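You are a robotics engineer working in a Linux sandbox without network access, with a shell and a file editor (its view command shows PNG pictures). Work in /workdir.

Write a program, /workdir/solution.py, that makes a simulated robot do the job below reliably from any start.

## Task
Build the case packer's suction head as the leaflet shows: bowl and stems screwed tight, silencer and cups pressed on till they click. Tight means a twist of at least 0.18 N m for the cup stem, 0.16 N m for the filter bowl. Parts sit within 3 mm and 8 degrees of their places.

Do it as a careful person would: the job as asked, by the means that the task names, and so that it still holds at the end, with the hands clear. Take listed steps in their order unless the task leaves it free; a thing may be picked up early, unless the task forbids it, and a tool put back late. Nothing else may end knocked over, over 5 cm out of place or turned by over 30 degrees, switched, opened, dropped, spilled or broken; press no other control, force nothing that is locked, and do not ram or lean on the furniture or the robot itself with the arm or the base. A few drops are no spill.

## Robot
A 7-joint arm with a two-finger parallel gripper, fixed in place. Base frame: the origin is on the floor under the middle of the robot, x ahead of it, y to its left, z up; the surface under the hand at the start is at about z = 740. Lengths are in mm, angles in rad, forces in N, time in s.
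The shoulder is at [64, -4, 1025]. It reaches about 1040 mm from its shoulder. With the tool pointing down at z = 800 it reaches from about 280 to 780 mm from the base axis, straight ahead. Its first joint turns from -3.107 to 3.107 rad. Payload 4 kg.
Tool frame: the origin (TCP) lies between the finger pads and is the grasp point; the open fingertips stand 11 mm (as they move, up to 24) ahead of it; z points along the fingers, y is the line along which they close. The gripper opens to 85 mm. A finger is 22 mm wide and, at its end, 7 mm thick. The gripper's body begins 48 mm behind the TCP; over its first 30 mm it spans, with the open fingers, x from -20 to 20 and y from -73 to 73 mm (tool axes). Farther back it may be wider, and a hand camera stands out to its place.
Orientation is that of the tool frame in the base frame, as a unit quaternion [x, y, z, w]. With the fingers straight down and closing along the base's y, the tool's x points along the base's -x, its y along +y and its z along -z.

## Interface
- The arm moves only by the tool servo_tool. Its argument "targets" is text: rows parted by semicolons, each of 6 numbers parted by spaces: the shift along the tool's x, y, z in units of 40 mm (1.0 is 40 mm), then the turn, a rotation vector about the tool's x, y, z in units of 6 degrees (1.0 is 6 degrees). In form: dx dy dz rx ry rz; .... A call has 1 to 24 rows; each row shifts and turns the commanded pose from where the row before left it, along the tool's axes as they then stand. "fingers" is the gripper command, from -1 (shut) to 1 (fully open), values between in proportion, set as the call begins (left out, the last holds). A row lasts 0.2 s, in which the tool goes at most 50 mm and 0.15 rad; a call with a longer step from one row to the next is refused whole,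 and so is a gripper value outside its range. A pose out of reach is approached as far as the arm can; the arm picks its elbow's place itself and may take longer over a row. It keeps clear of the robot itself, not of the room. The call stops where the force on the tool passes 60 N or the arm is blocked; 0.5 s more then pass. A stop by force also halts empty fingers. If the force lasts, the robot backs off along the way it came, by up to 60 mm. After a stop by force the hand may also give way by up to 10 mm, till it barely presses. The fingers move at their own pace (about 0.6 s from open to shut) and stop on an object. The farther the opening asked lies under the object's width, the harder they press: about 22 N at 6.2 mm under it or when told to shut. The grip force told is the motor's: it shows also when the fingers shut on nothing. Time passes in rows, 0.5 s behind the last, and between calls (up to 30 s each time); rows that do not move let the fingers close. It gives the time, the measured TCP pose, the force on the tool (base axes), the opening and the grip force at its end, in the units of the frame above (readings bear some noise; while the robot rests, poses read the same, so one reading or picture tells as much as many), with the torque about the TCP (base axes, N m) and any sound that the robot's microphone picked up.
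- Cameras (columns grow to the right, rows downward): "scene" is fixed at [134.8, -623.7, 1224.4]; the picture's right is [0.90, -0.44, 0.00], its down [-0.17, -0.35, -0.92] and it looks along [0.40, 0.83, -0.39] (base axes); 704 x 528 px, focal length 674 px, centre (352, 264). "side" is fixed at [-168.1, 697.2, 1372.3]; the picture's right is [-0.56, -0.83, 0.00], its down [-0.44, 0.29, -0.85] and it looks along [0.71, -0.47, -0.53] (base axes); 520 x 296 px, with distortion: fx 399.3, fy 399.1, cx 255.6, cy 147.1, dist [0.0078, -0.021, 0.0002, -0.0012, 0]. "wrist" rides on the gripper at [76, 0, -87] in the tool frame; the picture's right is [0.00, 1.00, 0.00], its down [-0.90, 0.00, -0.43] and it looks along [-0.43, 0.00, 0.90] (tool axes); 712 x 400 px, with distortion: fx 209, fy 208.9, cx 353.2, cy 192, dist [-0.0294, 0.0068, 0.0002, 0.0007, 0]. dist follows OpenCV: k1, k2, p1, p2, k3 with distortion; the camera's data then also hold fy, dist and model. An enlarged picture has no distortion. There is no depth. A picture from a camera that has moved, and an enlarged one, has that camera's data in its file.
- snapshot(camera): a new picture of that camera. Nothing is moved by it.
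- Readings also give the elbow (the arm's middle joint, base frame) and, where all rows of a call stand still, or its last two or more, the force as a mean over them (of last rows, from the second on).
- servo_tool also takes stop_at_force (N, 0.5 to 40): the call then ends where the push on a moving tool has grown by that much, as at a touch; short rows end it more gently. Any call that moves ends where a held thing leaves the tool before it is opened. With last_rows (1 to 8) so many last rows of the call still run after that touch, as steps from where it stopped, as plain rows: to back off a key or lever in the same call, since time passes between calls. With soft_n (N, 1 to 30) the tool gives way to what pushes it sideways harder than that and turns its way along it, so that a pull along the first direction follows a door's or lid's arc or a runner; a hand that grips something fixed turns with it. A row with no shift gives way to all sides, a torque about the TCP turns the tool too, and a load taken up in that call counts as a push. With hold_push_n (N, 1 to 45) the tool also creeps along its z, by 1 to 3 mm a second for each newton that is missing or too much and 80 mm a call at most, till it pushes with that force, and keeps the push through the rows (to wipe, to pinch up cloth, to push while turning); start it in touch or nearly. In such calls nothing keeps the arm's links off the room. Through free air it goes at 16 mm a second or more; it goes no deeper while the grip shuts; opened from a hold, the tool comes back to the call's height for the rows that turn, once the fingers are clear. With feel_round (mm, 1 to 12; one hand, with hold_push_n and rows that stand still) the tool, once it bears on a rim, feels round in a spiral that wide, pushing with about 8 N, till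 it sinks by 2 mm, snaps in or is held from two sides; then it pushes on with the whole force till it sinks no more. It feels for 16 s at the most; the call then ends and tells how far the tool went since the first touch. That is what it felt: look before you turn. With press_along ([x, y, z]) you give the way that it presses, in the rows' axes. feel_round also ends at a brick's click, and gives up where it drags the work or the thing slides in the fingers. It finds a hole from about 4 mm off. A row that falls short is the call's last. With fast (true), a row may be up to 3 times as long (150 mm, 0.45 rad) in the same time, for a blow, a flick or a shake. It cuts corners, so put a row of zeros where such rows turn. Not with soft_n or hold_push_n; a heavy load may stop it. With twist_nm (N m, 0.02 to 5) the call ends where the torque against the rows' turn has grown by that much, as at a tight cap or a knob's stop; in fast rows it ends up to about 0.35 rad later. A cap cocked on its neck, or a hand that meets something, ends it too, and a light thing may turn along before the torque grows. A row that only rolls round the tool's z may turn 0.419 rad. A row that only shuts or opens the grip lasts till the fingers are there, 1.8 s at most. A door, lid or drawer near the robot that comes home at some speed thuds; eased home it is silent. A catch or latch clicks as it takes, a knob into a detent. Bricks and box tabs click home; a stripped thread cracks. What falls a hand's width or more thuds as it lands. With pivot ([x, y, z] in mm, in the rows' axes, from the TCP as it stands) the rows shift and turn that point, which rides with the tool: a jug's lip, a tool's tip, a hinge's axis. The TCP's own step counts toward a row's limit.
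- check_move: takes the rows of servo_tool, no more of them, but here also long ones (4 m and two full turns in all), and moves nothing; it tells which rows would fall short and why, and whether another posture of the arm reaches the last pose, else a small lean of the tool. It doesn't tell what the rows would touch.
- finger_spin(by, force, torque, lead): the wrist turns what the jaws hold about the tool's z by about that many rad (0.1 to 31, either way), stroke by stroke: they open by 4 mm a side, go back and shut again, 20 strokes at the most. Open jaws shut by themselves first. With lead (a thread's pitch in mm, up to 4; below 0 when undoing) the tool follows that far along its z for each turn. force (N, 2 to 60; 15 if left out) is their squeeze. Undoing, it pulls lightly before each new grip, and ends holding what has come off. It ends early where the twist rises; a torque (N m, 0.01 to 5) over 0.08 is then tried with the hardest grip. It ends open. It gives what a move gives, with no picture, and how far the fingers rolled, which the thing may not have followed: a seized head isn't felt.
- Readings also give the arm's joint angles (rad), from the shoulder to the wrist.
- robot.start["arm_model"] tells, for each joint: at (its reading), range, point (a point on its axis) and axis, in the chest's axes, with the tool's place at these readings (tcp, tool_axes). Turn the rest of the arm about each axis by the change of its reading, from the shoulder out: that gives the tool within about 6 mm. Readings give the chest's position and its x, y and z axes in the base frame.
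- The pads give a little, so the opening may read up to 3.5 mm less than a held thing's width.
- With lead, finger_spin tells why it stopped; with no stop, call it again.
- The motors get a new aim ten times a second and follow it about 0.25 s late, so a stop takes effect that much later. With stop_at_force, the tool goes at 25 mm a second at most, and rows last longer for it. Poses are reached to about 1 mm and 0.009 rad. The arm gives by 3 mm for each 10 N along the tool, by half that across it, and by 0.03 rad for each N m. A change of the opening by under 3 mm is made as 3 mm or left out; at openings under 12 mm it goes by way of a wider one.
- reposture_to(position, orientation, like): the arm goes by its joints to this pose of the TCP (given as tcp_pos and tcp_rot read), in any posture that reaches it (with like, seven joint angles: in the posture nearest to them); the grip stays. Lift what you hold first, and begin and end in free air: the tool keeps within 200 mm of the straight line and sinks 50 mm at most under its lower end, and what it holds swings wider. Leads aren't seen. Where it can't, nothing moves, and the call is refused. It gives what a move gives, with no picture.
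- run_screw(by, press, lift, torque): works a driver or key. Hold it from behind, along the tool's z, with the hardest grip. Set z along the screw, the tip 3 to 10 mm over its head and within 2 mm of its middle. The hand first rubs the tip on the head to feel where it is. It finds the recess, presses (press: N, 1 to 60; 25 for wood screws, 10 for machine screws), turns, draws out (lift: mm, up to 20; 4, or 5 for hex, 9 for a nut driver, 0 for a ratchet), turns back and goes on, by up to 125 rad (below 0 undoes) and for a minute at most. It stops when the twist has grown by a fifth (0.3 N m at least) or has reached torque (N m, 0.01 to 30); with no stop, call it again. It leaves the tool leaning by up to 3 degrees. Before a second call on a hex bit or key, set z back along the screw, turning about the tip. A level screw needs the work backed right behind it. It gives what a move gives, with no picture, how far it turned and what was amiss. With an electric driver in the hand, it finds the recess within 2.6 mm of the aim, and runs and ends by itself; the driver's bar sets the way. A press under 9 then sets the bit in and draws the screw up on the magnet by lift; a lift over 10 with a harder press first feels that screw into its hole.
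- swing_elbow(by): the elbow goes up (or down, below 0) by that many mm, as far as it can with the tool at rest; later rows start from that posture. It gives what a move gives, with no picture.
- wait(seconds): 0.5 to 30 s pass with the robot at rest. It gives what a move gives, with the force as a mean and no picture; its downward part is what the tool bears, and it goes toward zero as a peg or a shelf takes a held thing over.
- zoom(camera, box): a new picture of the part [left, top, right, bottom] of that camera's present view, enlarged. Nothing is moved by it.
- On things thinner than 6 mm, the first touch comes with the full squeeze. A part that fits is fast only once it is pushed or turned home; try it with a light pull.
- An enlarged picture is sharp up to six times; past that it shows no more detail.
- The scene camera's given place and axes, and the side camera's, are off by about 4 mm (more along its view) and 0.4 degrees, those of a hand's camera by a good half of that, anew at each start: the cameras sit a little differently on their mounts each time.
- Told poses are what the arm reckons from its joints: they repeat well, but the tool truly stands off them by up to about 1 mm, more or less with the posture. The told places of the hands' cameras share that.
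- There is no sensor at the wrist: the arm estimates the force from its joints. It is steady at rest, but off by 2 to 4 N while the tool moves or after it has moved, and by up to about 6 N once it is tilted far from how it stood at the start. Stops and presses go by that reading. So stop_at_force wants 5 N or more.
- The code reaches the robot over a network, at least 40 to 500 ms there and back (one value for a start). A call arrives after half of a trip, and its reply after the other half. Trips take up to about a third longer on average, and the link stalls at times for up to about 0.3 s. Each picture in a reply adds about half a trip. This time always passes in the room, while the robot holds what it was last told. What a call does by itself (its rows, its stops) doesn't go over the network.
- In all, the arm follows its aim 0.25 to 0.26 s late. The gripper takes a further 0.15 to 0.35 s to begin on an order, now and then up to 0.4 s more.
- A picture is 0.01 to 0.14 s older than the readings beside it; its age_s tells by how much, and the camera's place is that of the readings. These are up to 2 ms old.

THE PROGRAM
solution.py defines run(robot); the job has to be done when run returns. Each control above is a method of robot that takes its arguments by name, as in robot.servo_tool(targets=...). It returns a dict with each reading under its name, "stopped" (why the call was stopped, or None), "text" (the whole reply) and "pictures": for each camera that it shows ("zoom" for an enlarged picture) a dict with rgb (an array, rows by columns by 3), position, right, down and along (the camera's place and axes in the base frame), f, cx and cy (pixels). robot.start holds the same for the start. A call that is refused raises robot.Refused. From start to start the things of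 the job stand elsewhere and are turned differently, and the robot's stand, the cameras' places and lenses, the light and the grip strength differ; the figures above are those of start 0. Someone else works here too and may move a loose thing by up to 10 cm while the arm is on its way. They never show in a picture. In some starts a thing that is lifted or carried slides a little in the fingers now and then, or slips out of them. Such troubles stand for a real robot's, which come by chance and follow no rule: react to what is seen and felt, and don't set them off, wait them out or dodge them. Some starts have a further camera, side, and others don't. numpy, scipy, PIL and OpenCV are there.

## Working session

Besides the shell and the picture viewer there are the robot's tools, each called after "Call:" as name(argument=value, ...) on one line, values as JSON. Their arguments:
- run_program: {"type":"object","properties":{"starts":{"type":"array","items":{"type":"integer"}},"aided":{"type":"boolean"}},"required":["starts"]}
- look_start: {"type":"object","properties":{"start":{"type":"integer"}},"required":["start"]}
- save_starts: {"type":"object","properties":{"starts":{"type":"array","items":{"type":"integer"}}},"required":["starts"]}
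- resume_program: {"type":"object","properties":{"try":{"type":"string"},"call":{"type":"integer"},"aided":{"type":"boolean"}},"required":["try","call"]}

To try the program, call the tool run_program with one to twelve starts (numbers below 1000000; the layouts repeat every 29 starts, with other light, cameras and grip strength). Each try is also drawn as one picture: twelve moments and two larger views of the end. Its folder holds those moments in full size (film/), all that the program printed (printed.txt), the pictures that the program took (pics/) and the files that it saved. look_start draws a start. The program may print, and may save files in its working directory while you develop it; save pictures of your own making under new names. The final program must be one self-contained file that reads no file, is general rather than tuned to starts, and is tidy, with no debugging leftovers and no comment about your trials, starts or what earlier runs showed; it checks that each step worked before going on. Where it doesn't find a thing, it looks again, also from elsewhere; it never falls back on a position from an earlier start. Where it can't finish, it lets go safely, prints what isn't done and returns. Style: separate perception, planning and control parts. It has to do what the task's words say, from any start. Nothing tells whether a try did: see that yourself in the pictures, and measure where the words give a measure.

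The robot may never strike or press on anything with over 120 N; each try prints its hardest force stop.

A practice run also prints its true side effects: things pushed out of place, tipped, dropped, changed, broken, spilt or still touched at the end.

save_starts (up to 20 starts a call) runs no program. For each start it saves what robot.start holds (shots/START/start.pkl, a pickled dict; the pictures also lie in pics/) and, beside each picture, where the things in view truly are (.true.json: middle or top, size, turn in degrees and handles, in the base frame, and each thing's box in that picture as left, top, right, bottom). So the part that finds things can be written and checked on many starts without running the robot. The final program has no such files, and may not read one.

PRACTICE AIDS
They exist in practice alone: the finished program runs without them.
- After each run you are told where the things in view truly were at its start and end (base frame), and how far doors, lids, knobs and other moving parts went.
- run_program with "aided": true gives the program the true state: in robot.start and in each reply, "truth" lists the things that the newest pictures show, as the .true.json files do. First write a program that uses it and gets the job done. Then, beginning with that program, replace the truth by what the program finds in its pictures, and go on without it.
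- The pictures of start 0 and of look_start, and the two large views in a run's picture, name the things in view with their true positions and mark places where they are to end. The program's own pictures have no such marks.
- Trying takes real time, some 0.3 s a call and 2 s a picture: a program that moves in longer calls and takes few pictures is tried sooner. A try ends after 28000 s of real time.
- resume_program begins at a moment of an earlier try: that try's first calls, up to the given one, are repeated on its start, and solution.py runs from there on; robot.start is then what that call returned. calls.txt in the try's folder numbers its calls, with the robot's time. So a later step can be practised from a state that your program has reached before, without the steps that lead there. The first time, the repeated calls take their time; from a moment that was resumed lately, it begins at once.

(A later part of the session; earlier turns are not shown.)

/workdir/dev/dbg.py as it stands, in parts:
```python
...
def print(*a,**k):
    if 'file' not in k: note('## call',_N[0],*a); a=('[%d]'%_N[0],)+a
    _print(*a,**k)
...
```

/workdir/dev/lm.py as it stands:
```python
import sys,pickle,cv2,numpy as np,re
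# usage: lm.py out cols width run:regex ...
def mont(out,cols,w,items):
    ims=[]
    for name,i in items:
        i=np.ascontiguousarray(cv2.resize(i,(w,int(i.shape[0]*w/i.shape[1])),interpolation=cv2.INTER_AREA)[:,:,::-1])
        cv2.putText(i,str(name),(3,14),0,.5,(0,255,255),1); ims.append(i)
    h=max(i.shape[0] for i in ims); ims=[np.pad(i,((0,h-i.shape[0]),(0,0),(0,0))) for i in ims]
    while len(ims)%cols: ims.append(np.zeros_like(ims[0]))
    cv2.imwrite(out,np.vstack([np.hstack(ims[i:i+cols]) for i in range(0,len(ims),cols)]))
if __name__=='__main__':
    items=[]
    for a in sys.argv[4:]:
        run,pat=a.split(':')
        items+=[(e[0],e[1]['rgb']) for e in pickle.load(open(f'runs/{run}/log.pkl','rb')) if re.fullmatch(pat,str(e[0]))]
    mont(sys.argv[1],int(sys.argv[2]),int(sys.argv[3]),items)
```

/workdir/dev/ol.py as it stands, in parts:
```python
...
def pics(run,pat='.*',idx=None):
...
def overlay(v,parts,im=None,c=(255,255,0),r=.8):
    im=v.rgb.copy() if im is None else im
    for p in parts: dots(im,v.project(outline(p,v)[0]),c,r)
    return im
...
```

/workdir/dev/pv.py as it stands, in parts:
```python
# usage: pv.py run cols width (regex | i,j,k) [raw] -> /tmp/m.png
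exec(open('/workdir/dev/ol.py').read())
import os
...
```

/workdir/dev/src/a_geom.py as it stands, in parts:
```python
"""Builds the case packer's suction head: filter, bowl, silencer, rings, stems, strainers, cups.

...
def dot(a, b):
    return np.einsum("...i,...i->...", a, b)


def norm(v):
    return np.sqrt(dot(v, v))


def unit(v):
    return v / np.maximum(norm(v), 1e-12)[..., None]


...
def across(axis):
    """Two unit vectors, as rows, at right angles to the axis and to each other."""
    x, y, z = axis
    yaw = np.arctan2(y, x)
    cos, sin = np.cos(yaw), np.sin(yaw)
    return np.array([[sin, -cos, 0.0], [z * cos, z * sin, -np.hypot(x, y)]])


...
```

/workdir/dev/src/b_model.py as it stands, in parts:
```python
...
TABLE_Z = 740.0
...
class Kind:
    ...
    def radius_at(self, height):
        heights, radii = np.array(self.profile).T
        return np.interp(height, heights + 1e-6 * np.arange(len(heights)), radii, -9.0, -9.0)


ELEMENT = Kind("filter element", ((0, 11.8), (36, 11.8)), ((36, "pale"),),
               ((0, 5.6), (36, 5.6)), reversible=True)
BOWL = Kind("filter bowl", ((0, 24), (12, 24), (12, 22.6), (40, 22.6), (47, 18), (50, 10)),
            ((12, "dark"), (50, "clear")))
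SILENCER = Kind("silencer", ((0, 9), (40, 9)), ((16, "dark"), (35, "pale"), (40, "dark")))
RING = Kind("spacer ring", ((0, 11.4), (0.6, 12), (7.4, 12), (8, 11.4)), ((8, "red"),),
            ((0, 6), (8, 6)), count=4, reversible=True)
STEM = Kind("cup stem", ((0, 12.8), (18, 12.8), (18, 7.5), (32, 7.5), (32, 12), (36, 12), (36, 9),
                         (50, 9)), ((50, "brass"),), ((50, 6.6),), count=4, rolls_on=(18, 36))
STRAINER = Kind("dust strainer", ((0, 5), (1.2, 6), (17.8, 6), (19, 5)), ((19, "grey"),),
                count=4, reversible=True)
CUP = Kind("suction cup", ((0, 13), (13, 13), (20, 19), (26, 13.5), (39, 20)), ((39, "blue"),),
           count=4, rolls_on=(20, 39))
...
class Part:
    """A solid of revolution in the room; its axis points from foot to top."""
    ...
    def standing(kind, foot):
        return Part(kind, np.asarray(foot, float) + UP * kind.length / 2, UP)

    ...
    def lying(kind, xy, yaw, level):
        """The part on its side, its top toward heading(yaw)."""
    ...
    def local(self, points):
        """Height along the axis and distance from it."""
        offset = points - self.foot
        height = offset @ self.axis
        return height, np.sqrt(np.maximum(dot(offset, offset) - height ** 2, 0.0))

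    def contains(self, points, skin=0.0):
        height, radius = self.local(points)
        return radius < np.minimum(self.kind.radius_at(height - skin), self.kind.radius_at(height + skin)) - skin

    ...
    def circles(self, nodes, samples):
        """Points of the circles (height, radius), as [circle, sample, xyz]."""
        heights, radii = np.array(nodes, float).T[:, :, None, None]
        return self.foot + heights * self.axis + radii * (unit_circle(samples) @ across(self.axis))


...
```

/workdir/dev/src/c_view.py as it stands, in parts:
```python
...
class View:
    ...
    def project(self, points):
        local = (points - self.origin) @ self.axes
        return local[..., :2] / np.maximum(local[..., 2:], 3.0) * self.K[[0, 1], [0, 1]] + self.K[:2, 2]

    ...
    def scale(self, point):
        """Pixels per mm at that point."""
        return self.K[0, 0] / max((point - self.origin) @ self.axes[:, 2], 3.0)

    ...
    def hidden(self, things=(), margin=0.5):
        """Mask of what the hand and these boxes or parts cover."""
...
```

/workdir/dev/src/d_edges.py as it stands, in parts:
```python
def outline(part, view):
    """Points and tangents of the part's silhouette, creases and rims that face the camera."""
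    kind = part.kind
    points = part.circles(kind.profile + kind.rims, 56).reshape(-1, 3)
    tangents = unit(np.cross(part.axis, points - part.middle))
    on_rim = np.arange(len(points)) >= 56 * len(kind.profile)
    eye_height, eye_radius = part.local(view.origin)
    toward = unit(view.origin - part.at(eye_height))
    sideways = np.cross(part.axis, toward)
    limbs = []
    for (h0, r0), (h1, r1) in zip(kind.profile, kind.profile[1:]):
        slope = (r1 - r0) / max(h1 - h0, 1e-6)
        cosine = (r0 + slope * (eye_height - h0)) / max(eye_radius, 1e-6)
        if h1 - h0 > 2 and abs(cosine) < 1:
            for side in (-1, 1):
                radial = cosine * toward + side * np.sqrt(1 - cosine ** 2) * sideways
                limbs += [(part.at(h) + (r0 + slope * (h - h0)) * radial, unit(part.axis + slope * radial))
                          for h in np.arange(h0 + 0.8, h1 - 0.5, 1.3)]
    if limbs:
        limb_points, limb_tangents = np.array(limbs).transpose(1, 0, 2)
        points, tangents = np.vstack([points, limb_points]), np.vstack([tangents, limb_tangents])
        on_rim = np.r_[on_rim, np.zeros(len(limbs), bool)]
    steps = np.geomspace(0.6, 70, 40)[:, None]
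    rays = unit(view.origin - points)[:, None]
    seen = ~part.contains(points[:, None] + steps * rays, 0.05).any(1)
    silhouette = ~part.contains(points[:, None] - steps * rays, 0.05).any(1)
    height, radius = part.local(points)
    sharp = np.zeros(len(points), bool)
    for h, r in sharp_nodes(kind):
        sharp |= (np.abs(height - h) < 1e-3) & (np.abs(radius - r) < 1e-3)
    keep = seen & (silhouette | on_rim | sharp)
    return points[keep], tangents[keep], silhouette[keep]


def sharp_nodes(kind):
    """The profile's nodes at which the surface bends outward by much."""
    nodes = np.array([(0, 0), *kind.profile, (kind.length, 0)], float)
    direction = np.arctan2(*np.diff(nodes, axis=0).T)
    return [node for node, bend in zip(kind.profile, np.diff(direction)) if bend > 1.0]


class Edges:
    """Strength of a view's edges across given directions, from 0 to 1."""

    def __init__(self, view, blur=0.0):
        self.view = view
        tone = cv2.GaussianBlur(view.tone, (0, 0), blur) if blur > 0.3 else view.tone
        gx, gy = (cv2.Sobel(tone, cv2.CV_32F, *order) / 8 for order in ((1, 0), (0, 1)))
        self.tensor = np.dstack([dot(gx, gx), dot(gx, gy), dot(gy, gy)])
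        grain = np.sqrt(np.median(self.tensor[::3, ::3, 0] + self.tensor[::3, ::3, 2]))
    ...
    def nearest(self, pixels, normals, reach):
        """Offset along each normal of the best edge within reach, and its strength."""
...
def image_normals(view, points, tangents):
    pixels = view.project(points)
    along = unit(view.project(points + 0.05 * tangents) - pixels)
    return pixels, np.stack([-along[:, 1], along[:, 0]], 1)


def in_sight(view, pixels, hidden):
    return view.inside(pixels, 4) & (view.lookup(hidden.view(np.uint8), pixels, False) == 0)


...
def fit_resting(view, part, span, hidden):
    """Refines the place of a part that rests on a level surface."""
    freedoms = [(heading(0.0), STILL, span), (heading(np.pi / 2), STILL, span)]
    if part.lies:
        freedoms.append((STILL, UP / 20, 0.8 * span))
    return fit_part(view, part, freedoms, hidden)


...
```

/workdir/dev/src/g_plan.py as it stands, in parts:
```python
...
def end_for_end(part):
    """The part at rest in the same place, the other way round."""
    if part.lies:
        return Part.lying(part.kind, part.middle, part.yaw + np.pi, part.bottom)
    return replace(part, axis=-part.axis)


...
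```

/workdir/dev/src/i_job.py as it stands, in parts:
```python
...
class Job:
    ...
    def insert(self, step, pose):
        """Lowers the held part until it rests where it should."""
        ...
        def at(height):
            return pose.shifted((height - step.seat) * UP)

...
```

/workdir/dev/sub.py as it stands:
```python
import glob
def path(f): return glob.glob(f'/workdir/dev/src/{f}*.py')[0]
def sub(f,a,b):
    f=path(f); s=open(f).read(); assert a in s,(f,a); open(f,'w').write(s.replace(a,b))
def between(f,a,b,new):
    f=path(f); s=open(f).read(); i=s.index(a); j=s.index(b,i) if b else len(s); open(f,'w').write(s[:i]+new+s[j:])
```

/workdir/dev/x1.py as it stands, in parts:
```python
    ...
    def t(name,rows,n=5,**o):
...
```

View /tmp/m.png

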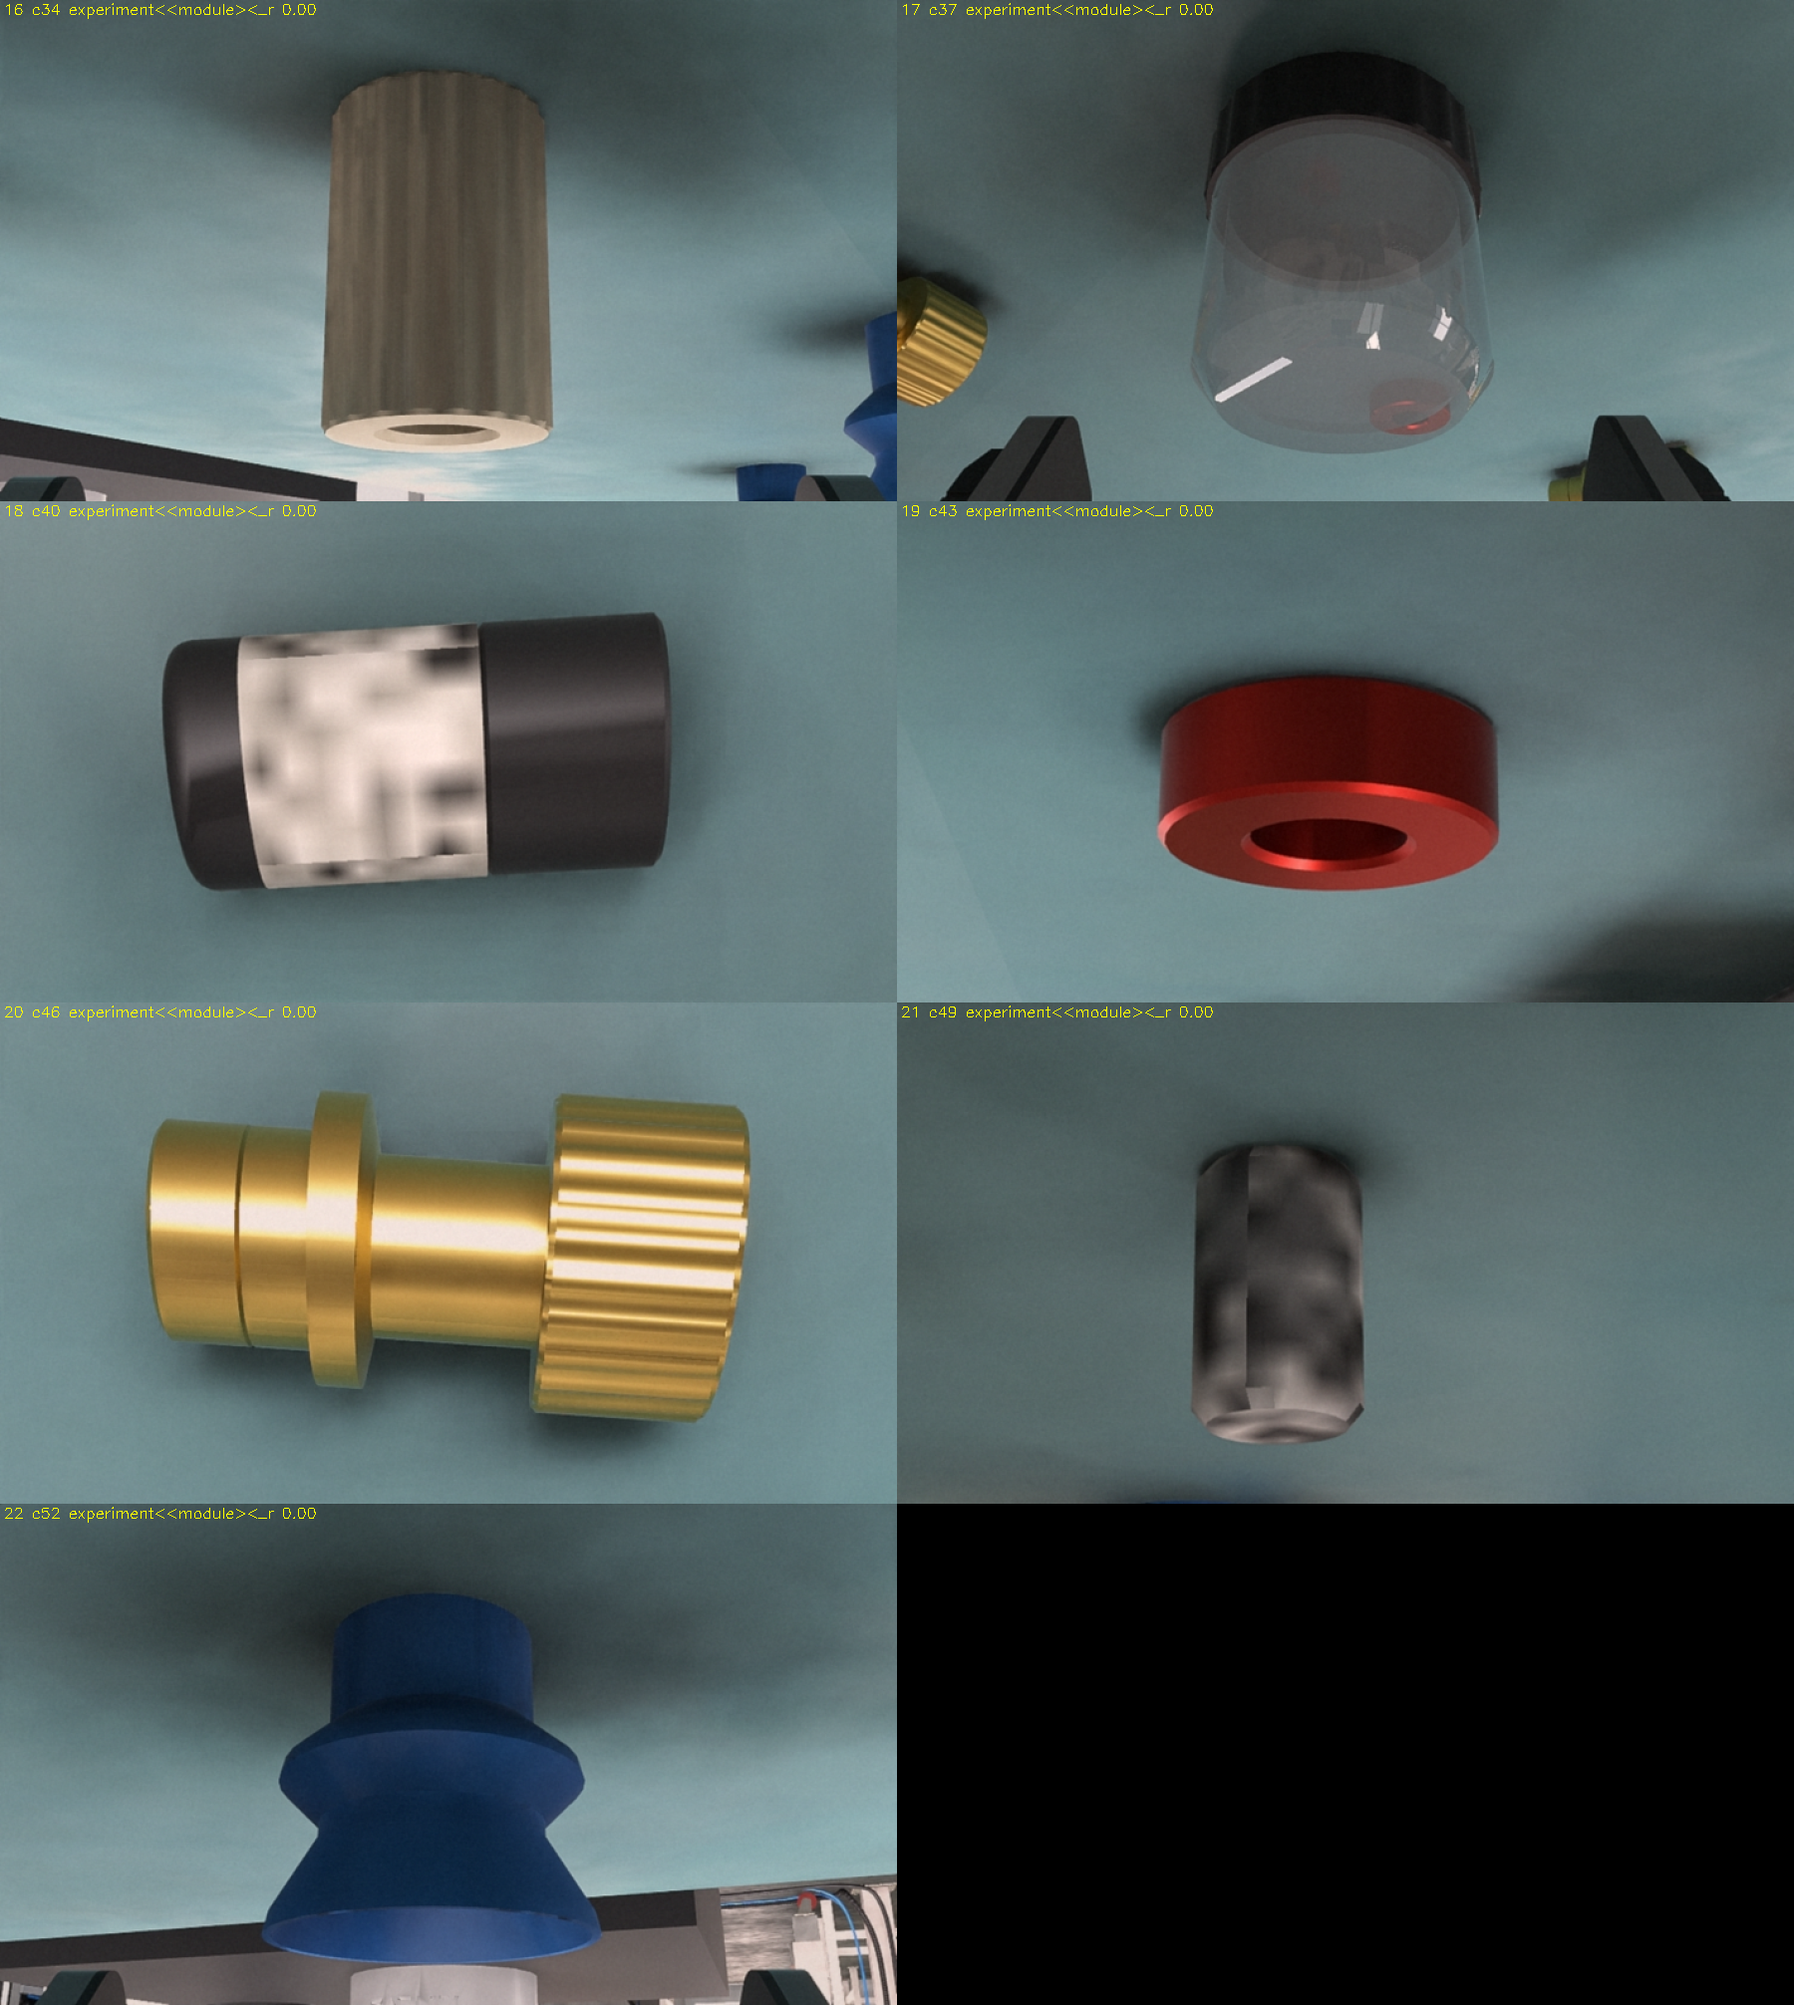

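```bash
cd /workdir && cat > dev/prof.py <<'E'
exec(open('/workdir/dev/ol.py').read())
def mk(kind,prof,rims=()): return replace(kind,profile=tuple(map(tuple,prof)),rims=tuple(map(tuple,rims)))
# parameterised profiles
P={
'filter element':(lambda x:mk(ELEMENT,[(0,x[0]),(x[1],x[0])],[(0,x[2]),(x[1],x[2])]),[11.9,36,6.4]),
'filter bowl':(lambda x:mk(BOWL,[(0,x[0]),(x[1],x[0]),(x[1],x[2]),(x[3],x[4]),(x[5],x[6])]),[24,13.5,22.8,45,22.3,50,19]),
'silencer':(lambda x:mk(SILENCER,[(0,x[0]-.7),(.7,x[0]),(x[1]-x[2],x[0]),(x[1],x[3])]),[9,38,2.5,7]),
'spacer ring':(lambda x:mk(RING,[(0,x[0]-x[2]),(x[2],x[0]),(x[1]-x[2],x[0]),(x[1],x[0]-x[2])],[(0,x[3]),(x[1],x[3])]),[12,8,.6,6]),
'cup stem':(lambda x:mk(STEM,[(0,x[0]-.7),(.7,x[0]),(x[1]-.5,x[0]),(x[1],x[0]-.5),(x[1],x[2]),(x[3],x[2]),(x[4],x[5]),(x[6],x[5]),(x[6],x[7]),(x[8]-.8,x[7]),(x[8],x[7]-.8)]),[13,16,7.5,31,32,12,36,9,50]),
'dust strainer':(lambda x:mk(STRAINER,[(0,x[3]),(x[2],x[0]),(x[1]-x[2],x[0]),(x[1],x[3])]),[5.7,19,1.5,4.3]),
'suction cup':(lambda x:mk(CUP,[(0,x[0]),(x[1],x[0]),(x[2],x[3]),(x[4],x[5]),(x[6]-.8,x[7]),(x[6],x[7])]),[12.7,13,19,18.5,26,13.3,39,20]),
}
data={k:[] for k in P}
for run,pat in (('015_start0','^look_at<experiment'),('015_start3','^look_at<experiment'),('014_start0','inspect'),('014_start1','inspect')):
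    cnt={}
    for v in pics(run,pat)[:14]:
        p=v.fits[0][1]; cnt[p.kind.name]=cnt.get(p.kind.name,0)+1
        if cnt[p.kind.name]<=2: data[p.kind.name].append([v,p])
out=[]
for name,(f,x0) in P.items():
    x=np.array(x0,float); ds=data[name]
    def place(kind,p,q):
        return Part.lying(kind,q[:2],q[2]/20,TABLE_Z) if p.lies else Part.standing(kind,np.r_[q[:2],TABLE_Z+q[2]*0])
    qs=[]
    for d in ds:
        v,p=d; k=f(x); q=np.r_[p.middle[:2],p.yaw*20 if p.lies else 0]
        best=max((fit_resting(v,c,7,v.hidden()) for c in ([place(k,p,q),end_for_end(place(k,p,q))] if p.lies else [place(k,p,q)])),key=lambda r:r.match).part
        qs.append(np.r_[best.middle[:2],best.yaw*20 if p.lies else 0])
    z=np.r_[x,np.ravel(qs)]; n=len(x); E=[Edges(v) for v,_ in ds]
    for reach in (1.5,1,.7,.5,.4,.3):
        A=[];b=[]
        for j,(v,p) in enumerate(ds):
            def part(z): return place(f(z[:n]),p,z[n+3*j:n+3*j+3])
            P0=part(z); pts,tan,sil=outline(P0,v); pix,nor=image_normals(v,pts,tan); keep=in_sight(v,pix,v.hidden()); pts,pix,nor=pts[keep],pix[keep],nor[keep]
            sc=v.scale(P0.middle); off,st=E[j].nearest(pix,nor,max(reach*sc,1.5))
            # locate every point on the profile polyline
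            h,r=P0.local(pts); nodes=np.array(P0.kind.profile+P0.kind.rims,float); npf=len(P0.kind.profile)
            segs=[(i,i+1) for i in range(npf-1)]+[(i,i) for i in range(npf,len(nodes))]
            hr=np.c_[h,r]; D=[];T=[]
            for a,c in segs:
                e=nodes[c]-nodes[a]; t=np.clip((hr-nodes[a])@e/max(e@e,1e-9),0,1); D.append(norm(hr-nodes[a]-t[:,None]*e)); T.append(t)
            si=np.argmin(D,0); t=np.array(T)[si,np.arange(len(h))]; sa=np.array(segs)[si]
            rad=unit(pts-P0.foot-h[:,None]*P0.axis)@across(P0.axis).T
            J=np.zeros((len(pts),len(z)))
            for i in list(range(n))+[n+3*j+k for k in range(3)]:
                z2=z.copy(); z2[i]+=.01; P2=part(z2); nd=np.array(P2.kind.profile+P2.kind.rims,float); hr2=nd[sa[:,0]]*(1-t[:,None])+nd[sa[:,1]]*t[:,None]
                J[:,i]=dot(v.project(P2.foot+hr2[:,:1]*P2.axis+hr2[:,1:]*(rad@across(P2.axis)))-pix,nor)/.01
            w=st**2/sc; A.append(J*w[:,None]); b.append(off*w)
        A=np.vstack(A);b=np.concatenate(b)
        z=z+least_squares(lambda d:np.r_[A@d-b,.1*d],np.zeros(len(z)),loss='soft_l1',f_scale=.08).x
    print(name,len(ds),np.array(x0),'->',z[:n])
    for j,(v,p) in enumerate(ds[:2]): out.append((name,overlay(v,[place(f(z[:n]),p,z[n+3*j:n+3*j+3])],r=.6)))
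mont('/tmp/m.png',3,660,out)
E
python3 dev/prof.py
```

```text
filter element 4 [11.9 36.   6.4] -> [11.94 36.09  5.49]
filter bowl 6 [24.  13.5 22.8 45.  22.3 50.  19. ] -> [23.65 14.07 22.67 45.1  22.53 50.32 18.55]
silencer 2 [ 9.  38.   2.5  7. ] -> [ 9.03 38.06  1.57  7.68]
spacer ring 2 [12.   8.   0.6  6. ] -> [12.03  7.23 -0.19  5.28]
cup stem 2 [13.  16.   7.5 31.  32.  12.  36.   9.  50. ] -> [13.75 14.44  7.71 32.04 33.46 12.08 36.01  8.91 50.86]
dust strainer 2 [ 5.7 19.   1.5  4.3] -> [ 5.97 18.72  1.68  4.88]
suction cup 2 [12.7 13.  19.  18.5 26.  13.3 39.  20. ] -> [13.03 11.99 20.07 19.   25.68 13.39 39.09 20.04]
```

View /tmp/m.png

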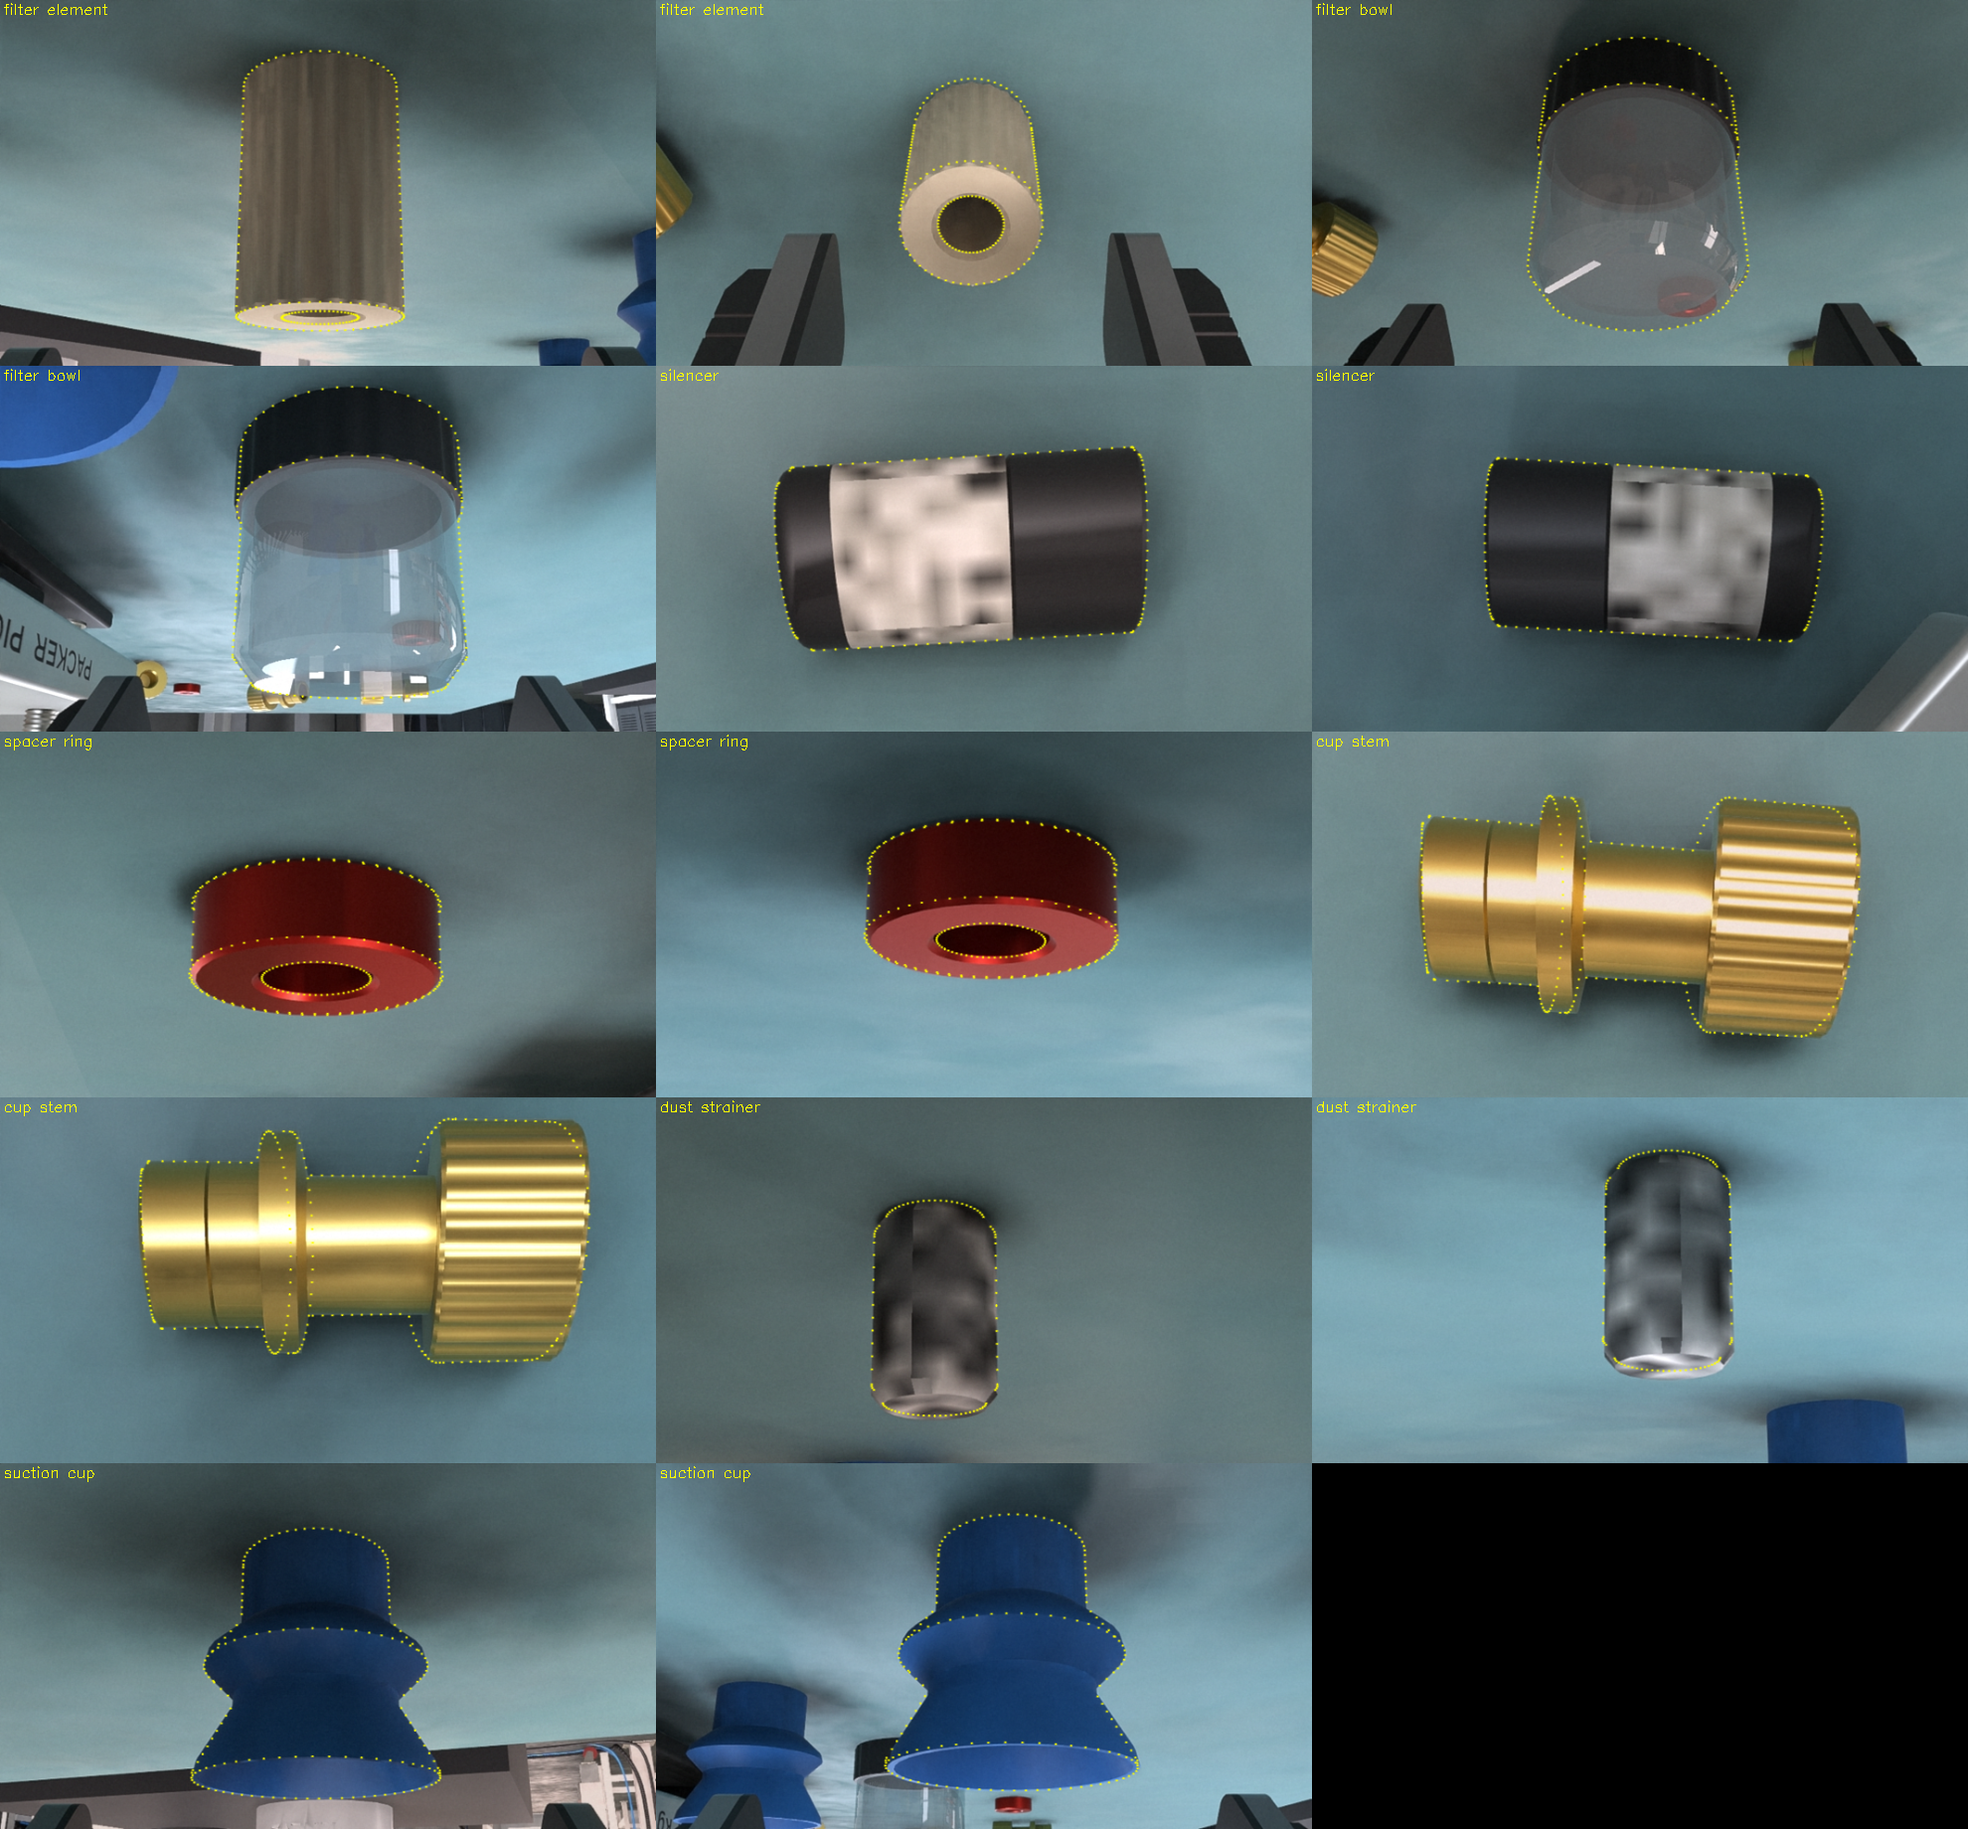

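```bash
cd /workdir && python3 - <<'E'
import sys; sys.path.insert(0,'dev')
from sub import *
between('d','def outline','class Edges','''def outline(part, view):
    """Points and tangents of the part's silhouette, creases and rims that face the camera."""
    kind = part.kind
    nodes = kind.profile + kind.rims
    points = part.circles(nodes, 56).reshape(-1, 3)
    tangents = unit(np.cross(part.axis, points - part.middle))
    creases = sharp_nodes(kind)
    marked = np.repeat([node in creases or node in kind.rims for node in nodes], 56)
    eye_height, eye_radius = part.local(view.origin)
    open_to_view = np.repeat([node in kind.rims and node[1] < kind.radius_at(node[0]) - 1
                              and (eye_height > kind.length if node[0] > 3 else eye_height < 0) for node in nodes], 56)
    toward = unit(view.origin - part.at(eye_height))
    sideways = np.cross(part.axis, toward)
    limbs = []
    for (h0, r0), (h1, r1) in zip(kind.profile, kind.profile[1:]):
        slope = (r1 - r0) / max(h1 - h0, 1e-6)
        cosine = (r0 + slope * (eye_height - h0)) / max(eye_radius, 1e-6)
        if h1 - h0 > 2 and abs(cosine) < 1:
            for side in (-1, 1):
                radial = cosine * toward + side * np.sqrt(1 - cosine ** 2) * sideways
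                limbs += [(part.at(h) + (r0 + slope * (h - h0)) * radial, unit(part.axis + slope * radial))
                          for h in np.arange(h0 + 0.8, h1 - 0.5, 1.3)]
    if limbs:
        limb_points, limb_tangents = np.array(limbs).transpose(1, 0, 2)
        points, tangents = np.vstack([points, limb_points]), np.vstack([tangents, limb_tangents])
        marked, open_to_view = (np.pad(flags, (0, len(limbs))) for flags in (marked, open_to_view))
    steps = np.geomspace(0.6, 70, 40)[:, None]
    rays = unit(view.origin - points)[:, None]
    seen = ~part.contains(points[:, None] + steps * rays, 0.05).any(1) | open_to_view
    silhouette = ~part.contains(points[:, None] - steps * rays, 0.05).any(1)
    keep = seen & (silhouette | marked)
    return points[keep], tangents[keep], silhouette[keep]


def sharp_nodes(kind):
    """The profile's nodes at which the surface bends outward by much."""
    nodes = np.array([(0, 0), *kind.profile, (kind.length, 0)], float)
    direction = np.arctan2(*np.diff(nodes, axis=0).T)
    return [node for node, bend in zip(kind.profile, np.diff(direction)) if bend > 1.0]


''')
s=open('dev/prof.py').read()
i=s.index('P={'); j=s.index('data=')
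s=s[:i]+'''P={
'filter element':(lambda x:mk(ELEMENT,[(0,x[0]),(x[1]-.5,x[0]),(x[1],x[0]-.4)],[(x[3],x[2])]),[11.9,36,5.5,35.2]),
'filter bowl':(lambda x:mk(BOWL,[(0,x[0]),(x[1],x[0]),(x[1],x[2]),(x[3],x[4]),(x[5],x[6])],[(x[1],x[7])]),[23.7,14,22.6,45,22.5,50,18.6,19]),
'silencer':(lambda x:mk(SILENCER,[(0,x[0]-.7),(.7,x[0]),(x[1]-x[2],x[0]),(x[1],x[3])],[(x[4],x[0]),(x[5],x[0])]),[9,38,1.6,7.7,13.5,32]),
'spacer ring':(lambda x:mk(RING,[(0,x[0]-x[2]),(x[2],x[0]),(x[1]-x[2],x[0]),(x[1],x[0]-x[2])],[(x[4],x[3])]),[12,8,.5,5.3,7.2]),
'cup stem':(lambda x:replace(mk(STEM,[(0,x[0]-.7),(.7,x[0]),(x[1]-.5,x[0]),(x[1],x[0]-.5),(x[1],x[2]),(x[3],x[2]),(x[4],x[5]),(x[6],x[5]),(x[6],x[7]),(x[8]-.8,x[7]),(x[8],x[7]-.8)],[(x[9],x[7])]),rolls_on=(x[1]-.6,x[6]-.1)),[13,15,7.5,31,32.5,12,36.5,9,50,43]),
'dust strainer':(lambda x:mk(STRAINER,[(0,x[3]),(x[2],x[0]),(x[1]-x[2],x[0]),(x[1],x[3])]),[5.9,19.3,1.5,4.4]),
'suction cup':(lambda x:mk(CUP,[(0,x[0]),(x[1],x[0]),(x[2],x[3]),(x[4],x[5]),(x[6]-.8,x[7]),(x[6],x[7])]),[13,12,20,19,25.7,13.4,39,20]),
}
'''+s[j:]
s=s.replace("for j,(v,p) in enumerate(ds[:2]):","for j,(v,p) in enumerate(ds[:3] if name in('cup stem','silencer','filter bowl','dust strainer') else []):")
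open('dev/prof.py','w').write(s)
E
python3 dev/prof.py
```

```text
filter element 4 [11.9 36.   5.5 35.2] -> [12.   35.92  5.54 34.92]
filter bowl 6 [23.7 14.  22.6 45.  22.5 50.  18.6 19. ] -> [23.63 14.06 22.64 45.1  22.53 50.31 18.55 19.74]
silencer 2 [ 9.  38.   1.6  7.7 13.5 32. ] -> [ 9.03 38.03  1.18  7.69 13.5  32.15]
spacer ring 2 [12.   8.   0.5  5.3  7.2] -> [11.97  7.86  0.38  5.25  7.5 ]
cup stem 2 [13.  15.   7.5 31.  32.5 12.  36.5  9.  50.  43. ] -> [12.92 15.18  7.53 30.95 32.07 12.14 36.11  9.03 50.33 42.76]
dust strainer 2 [ 5.9 19.3  1.5  4.4] -> [ 5.99 19.15  1.19  5.23]
suction cup 2 [13.  12.  20.  19.  25.7 13.4 39.  20. ] -> [13.03 11.99 20.07 19.   25.69 13.39 39.09 20.04]
```

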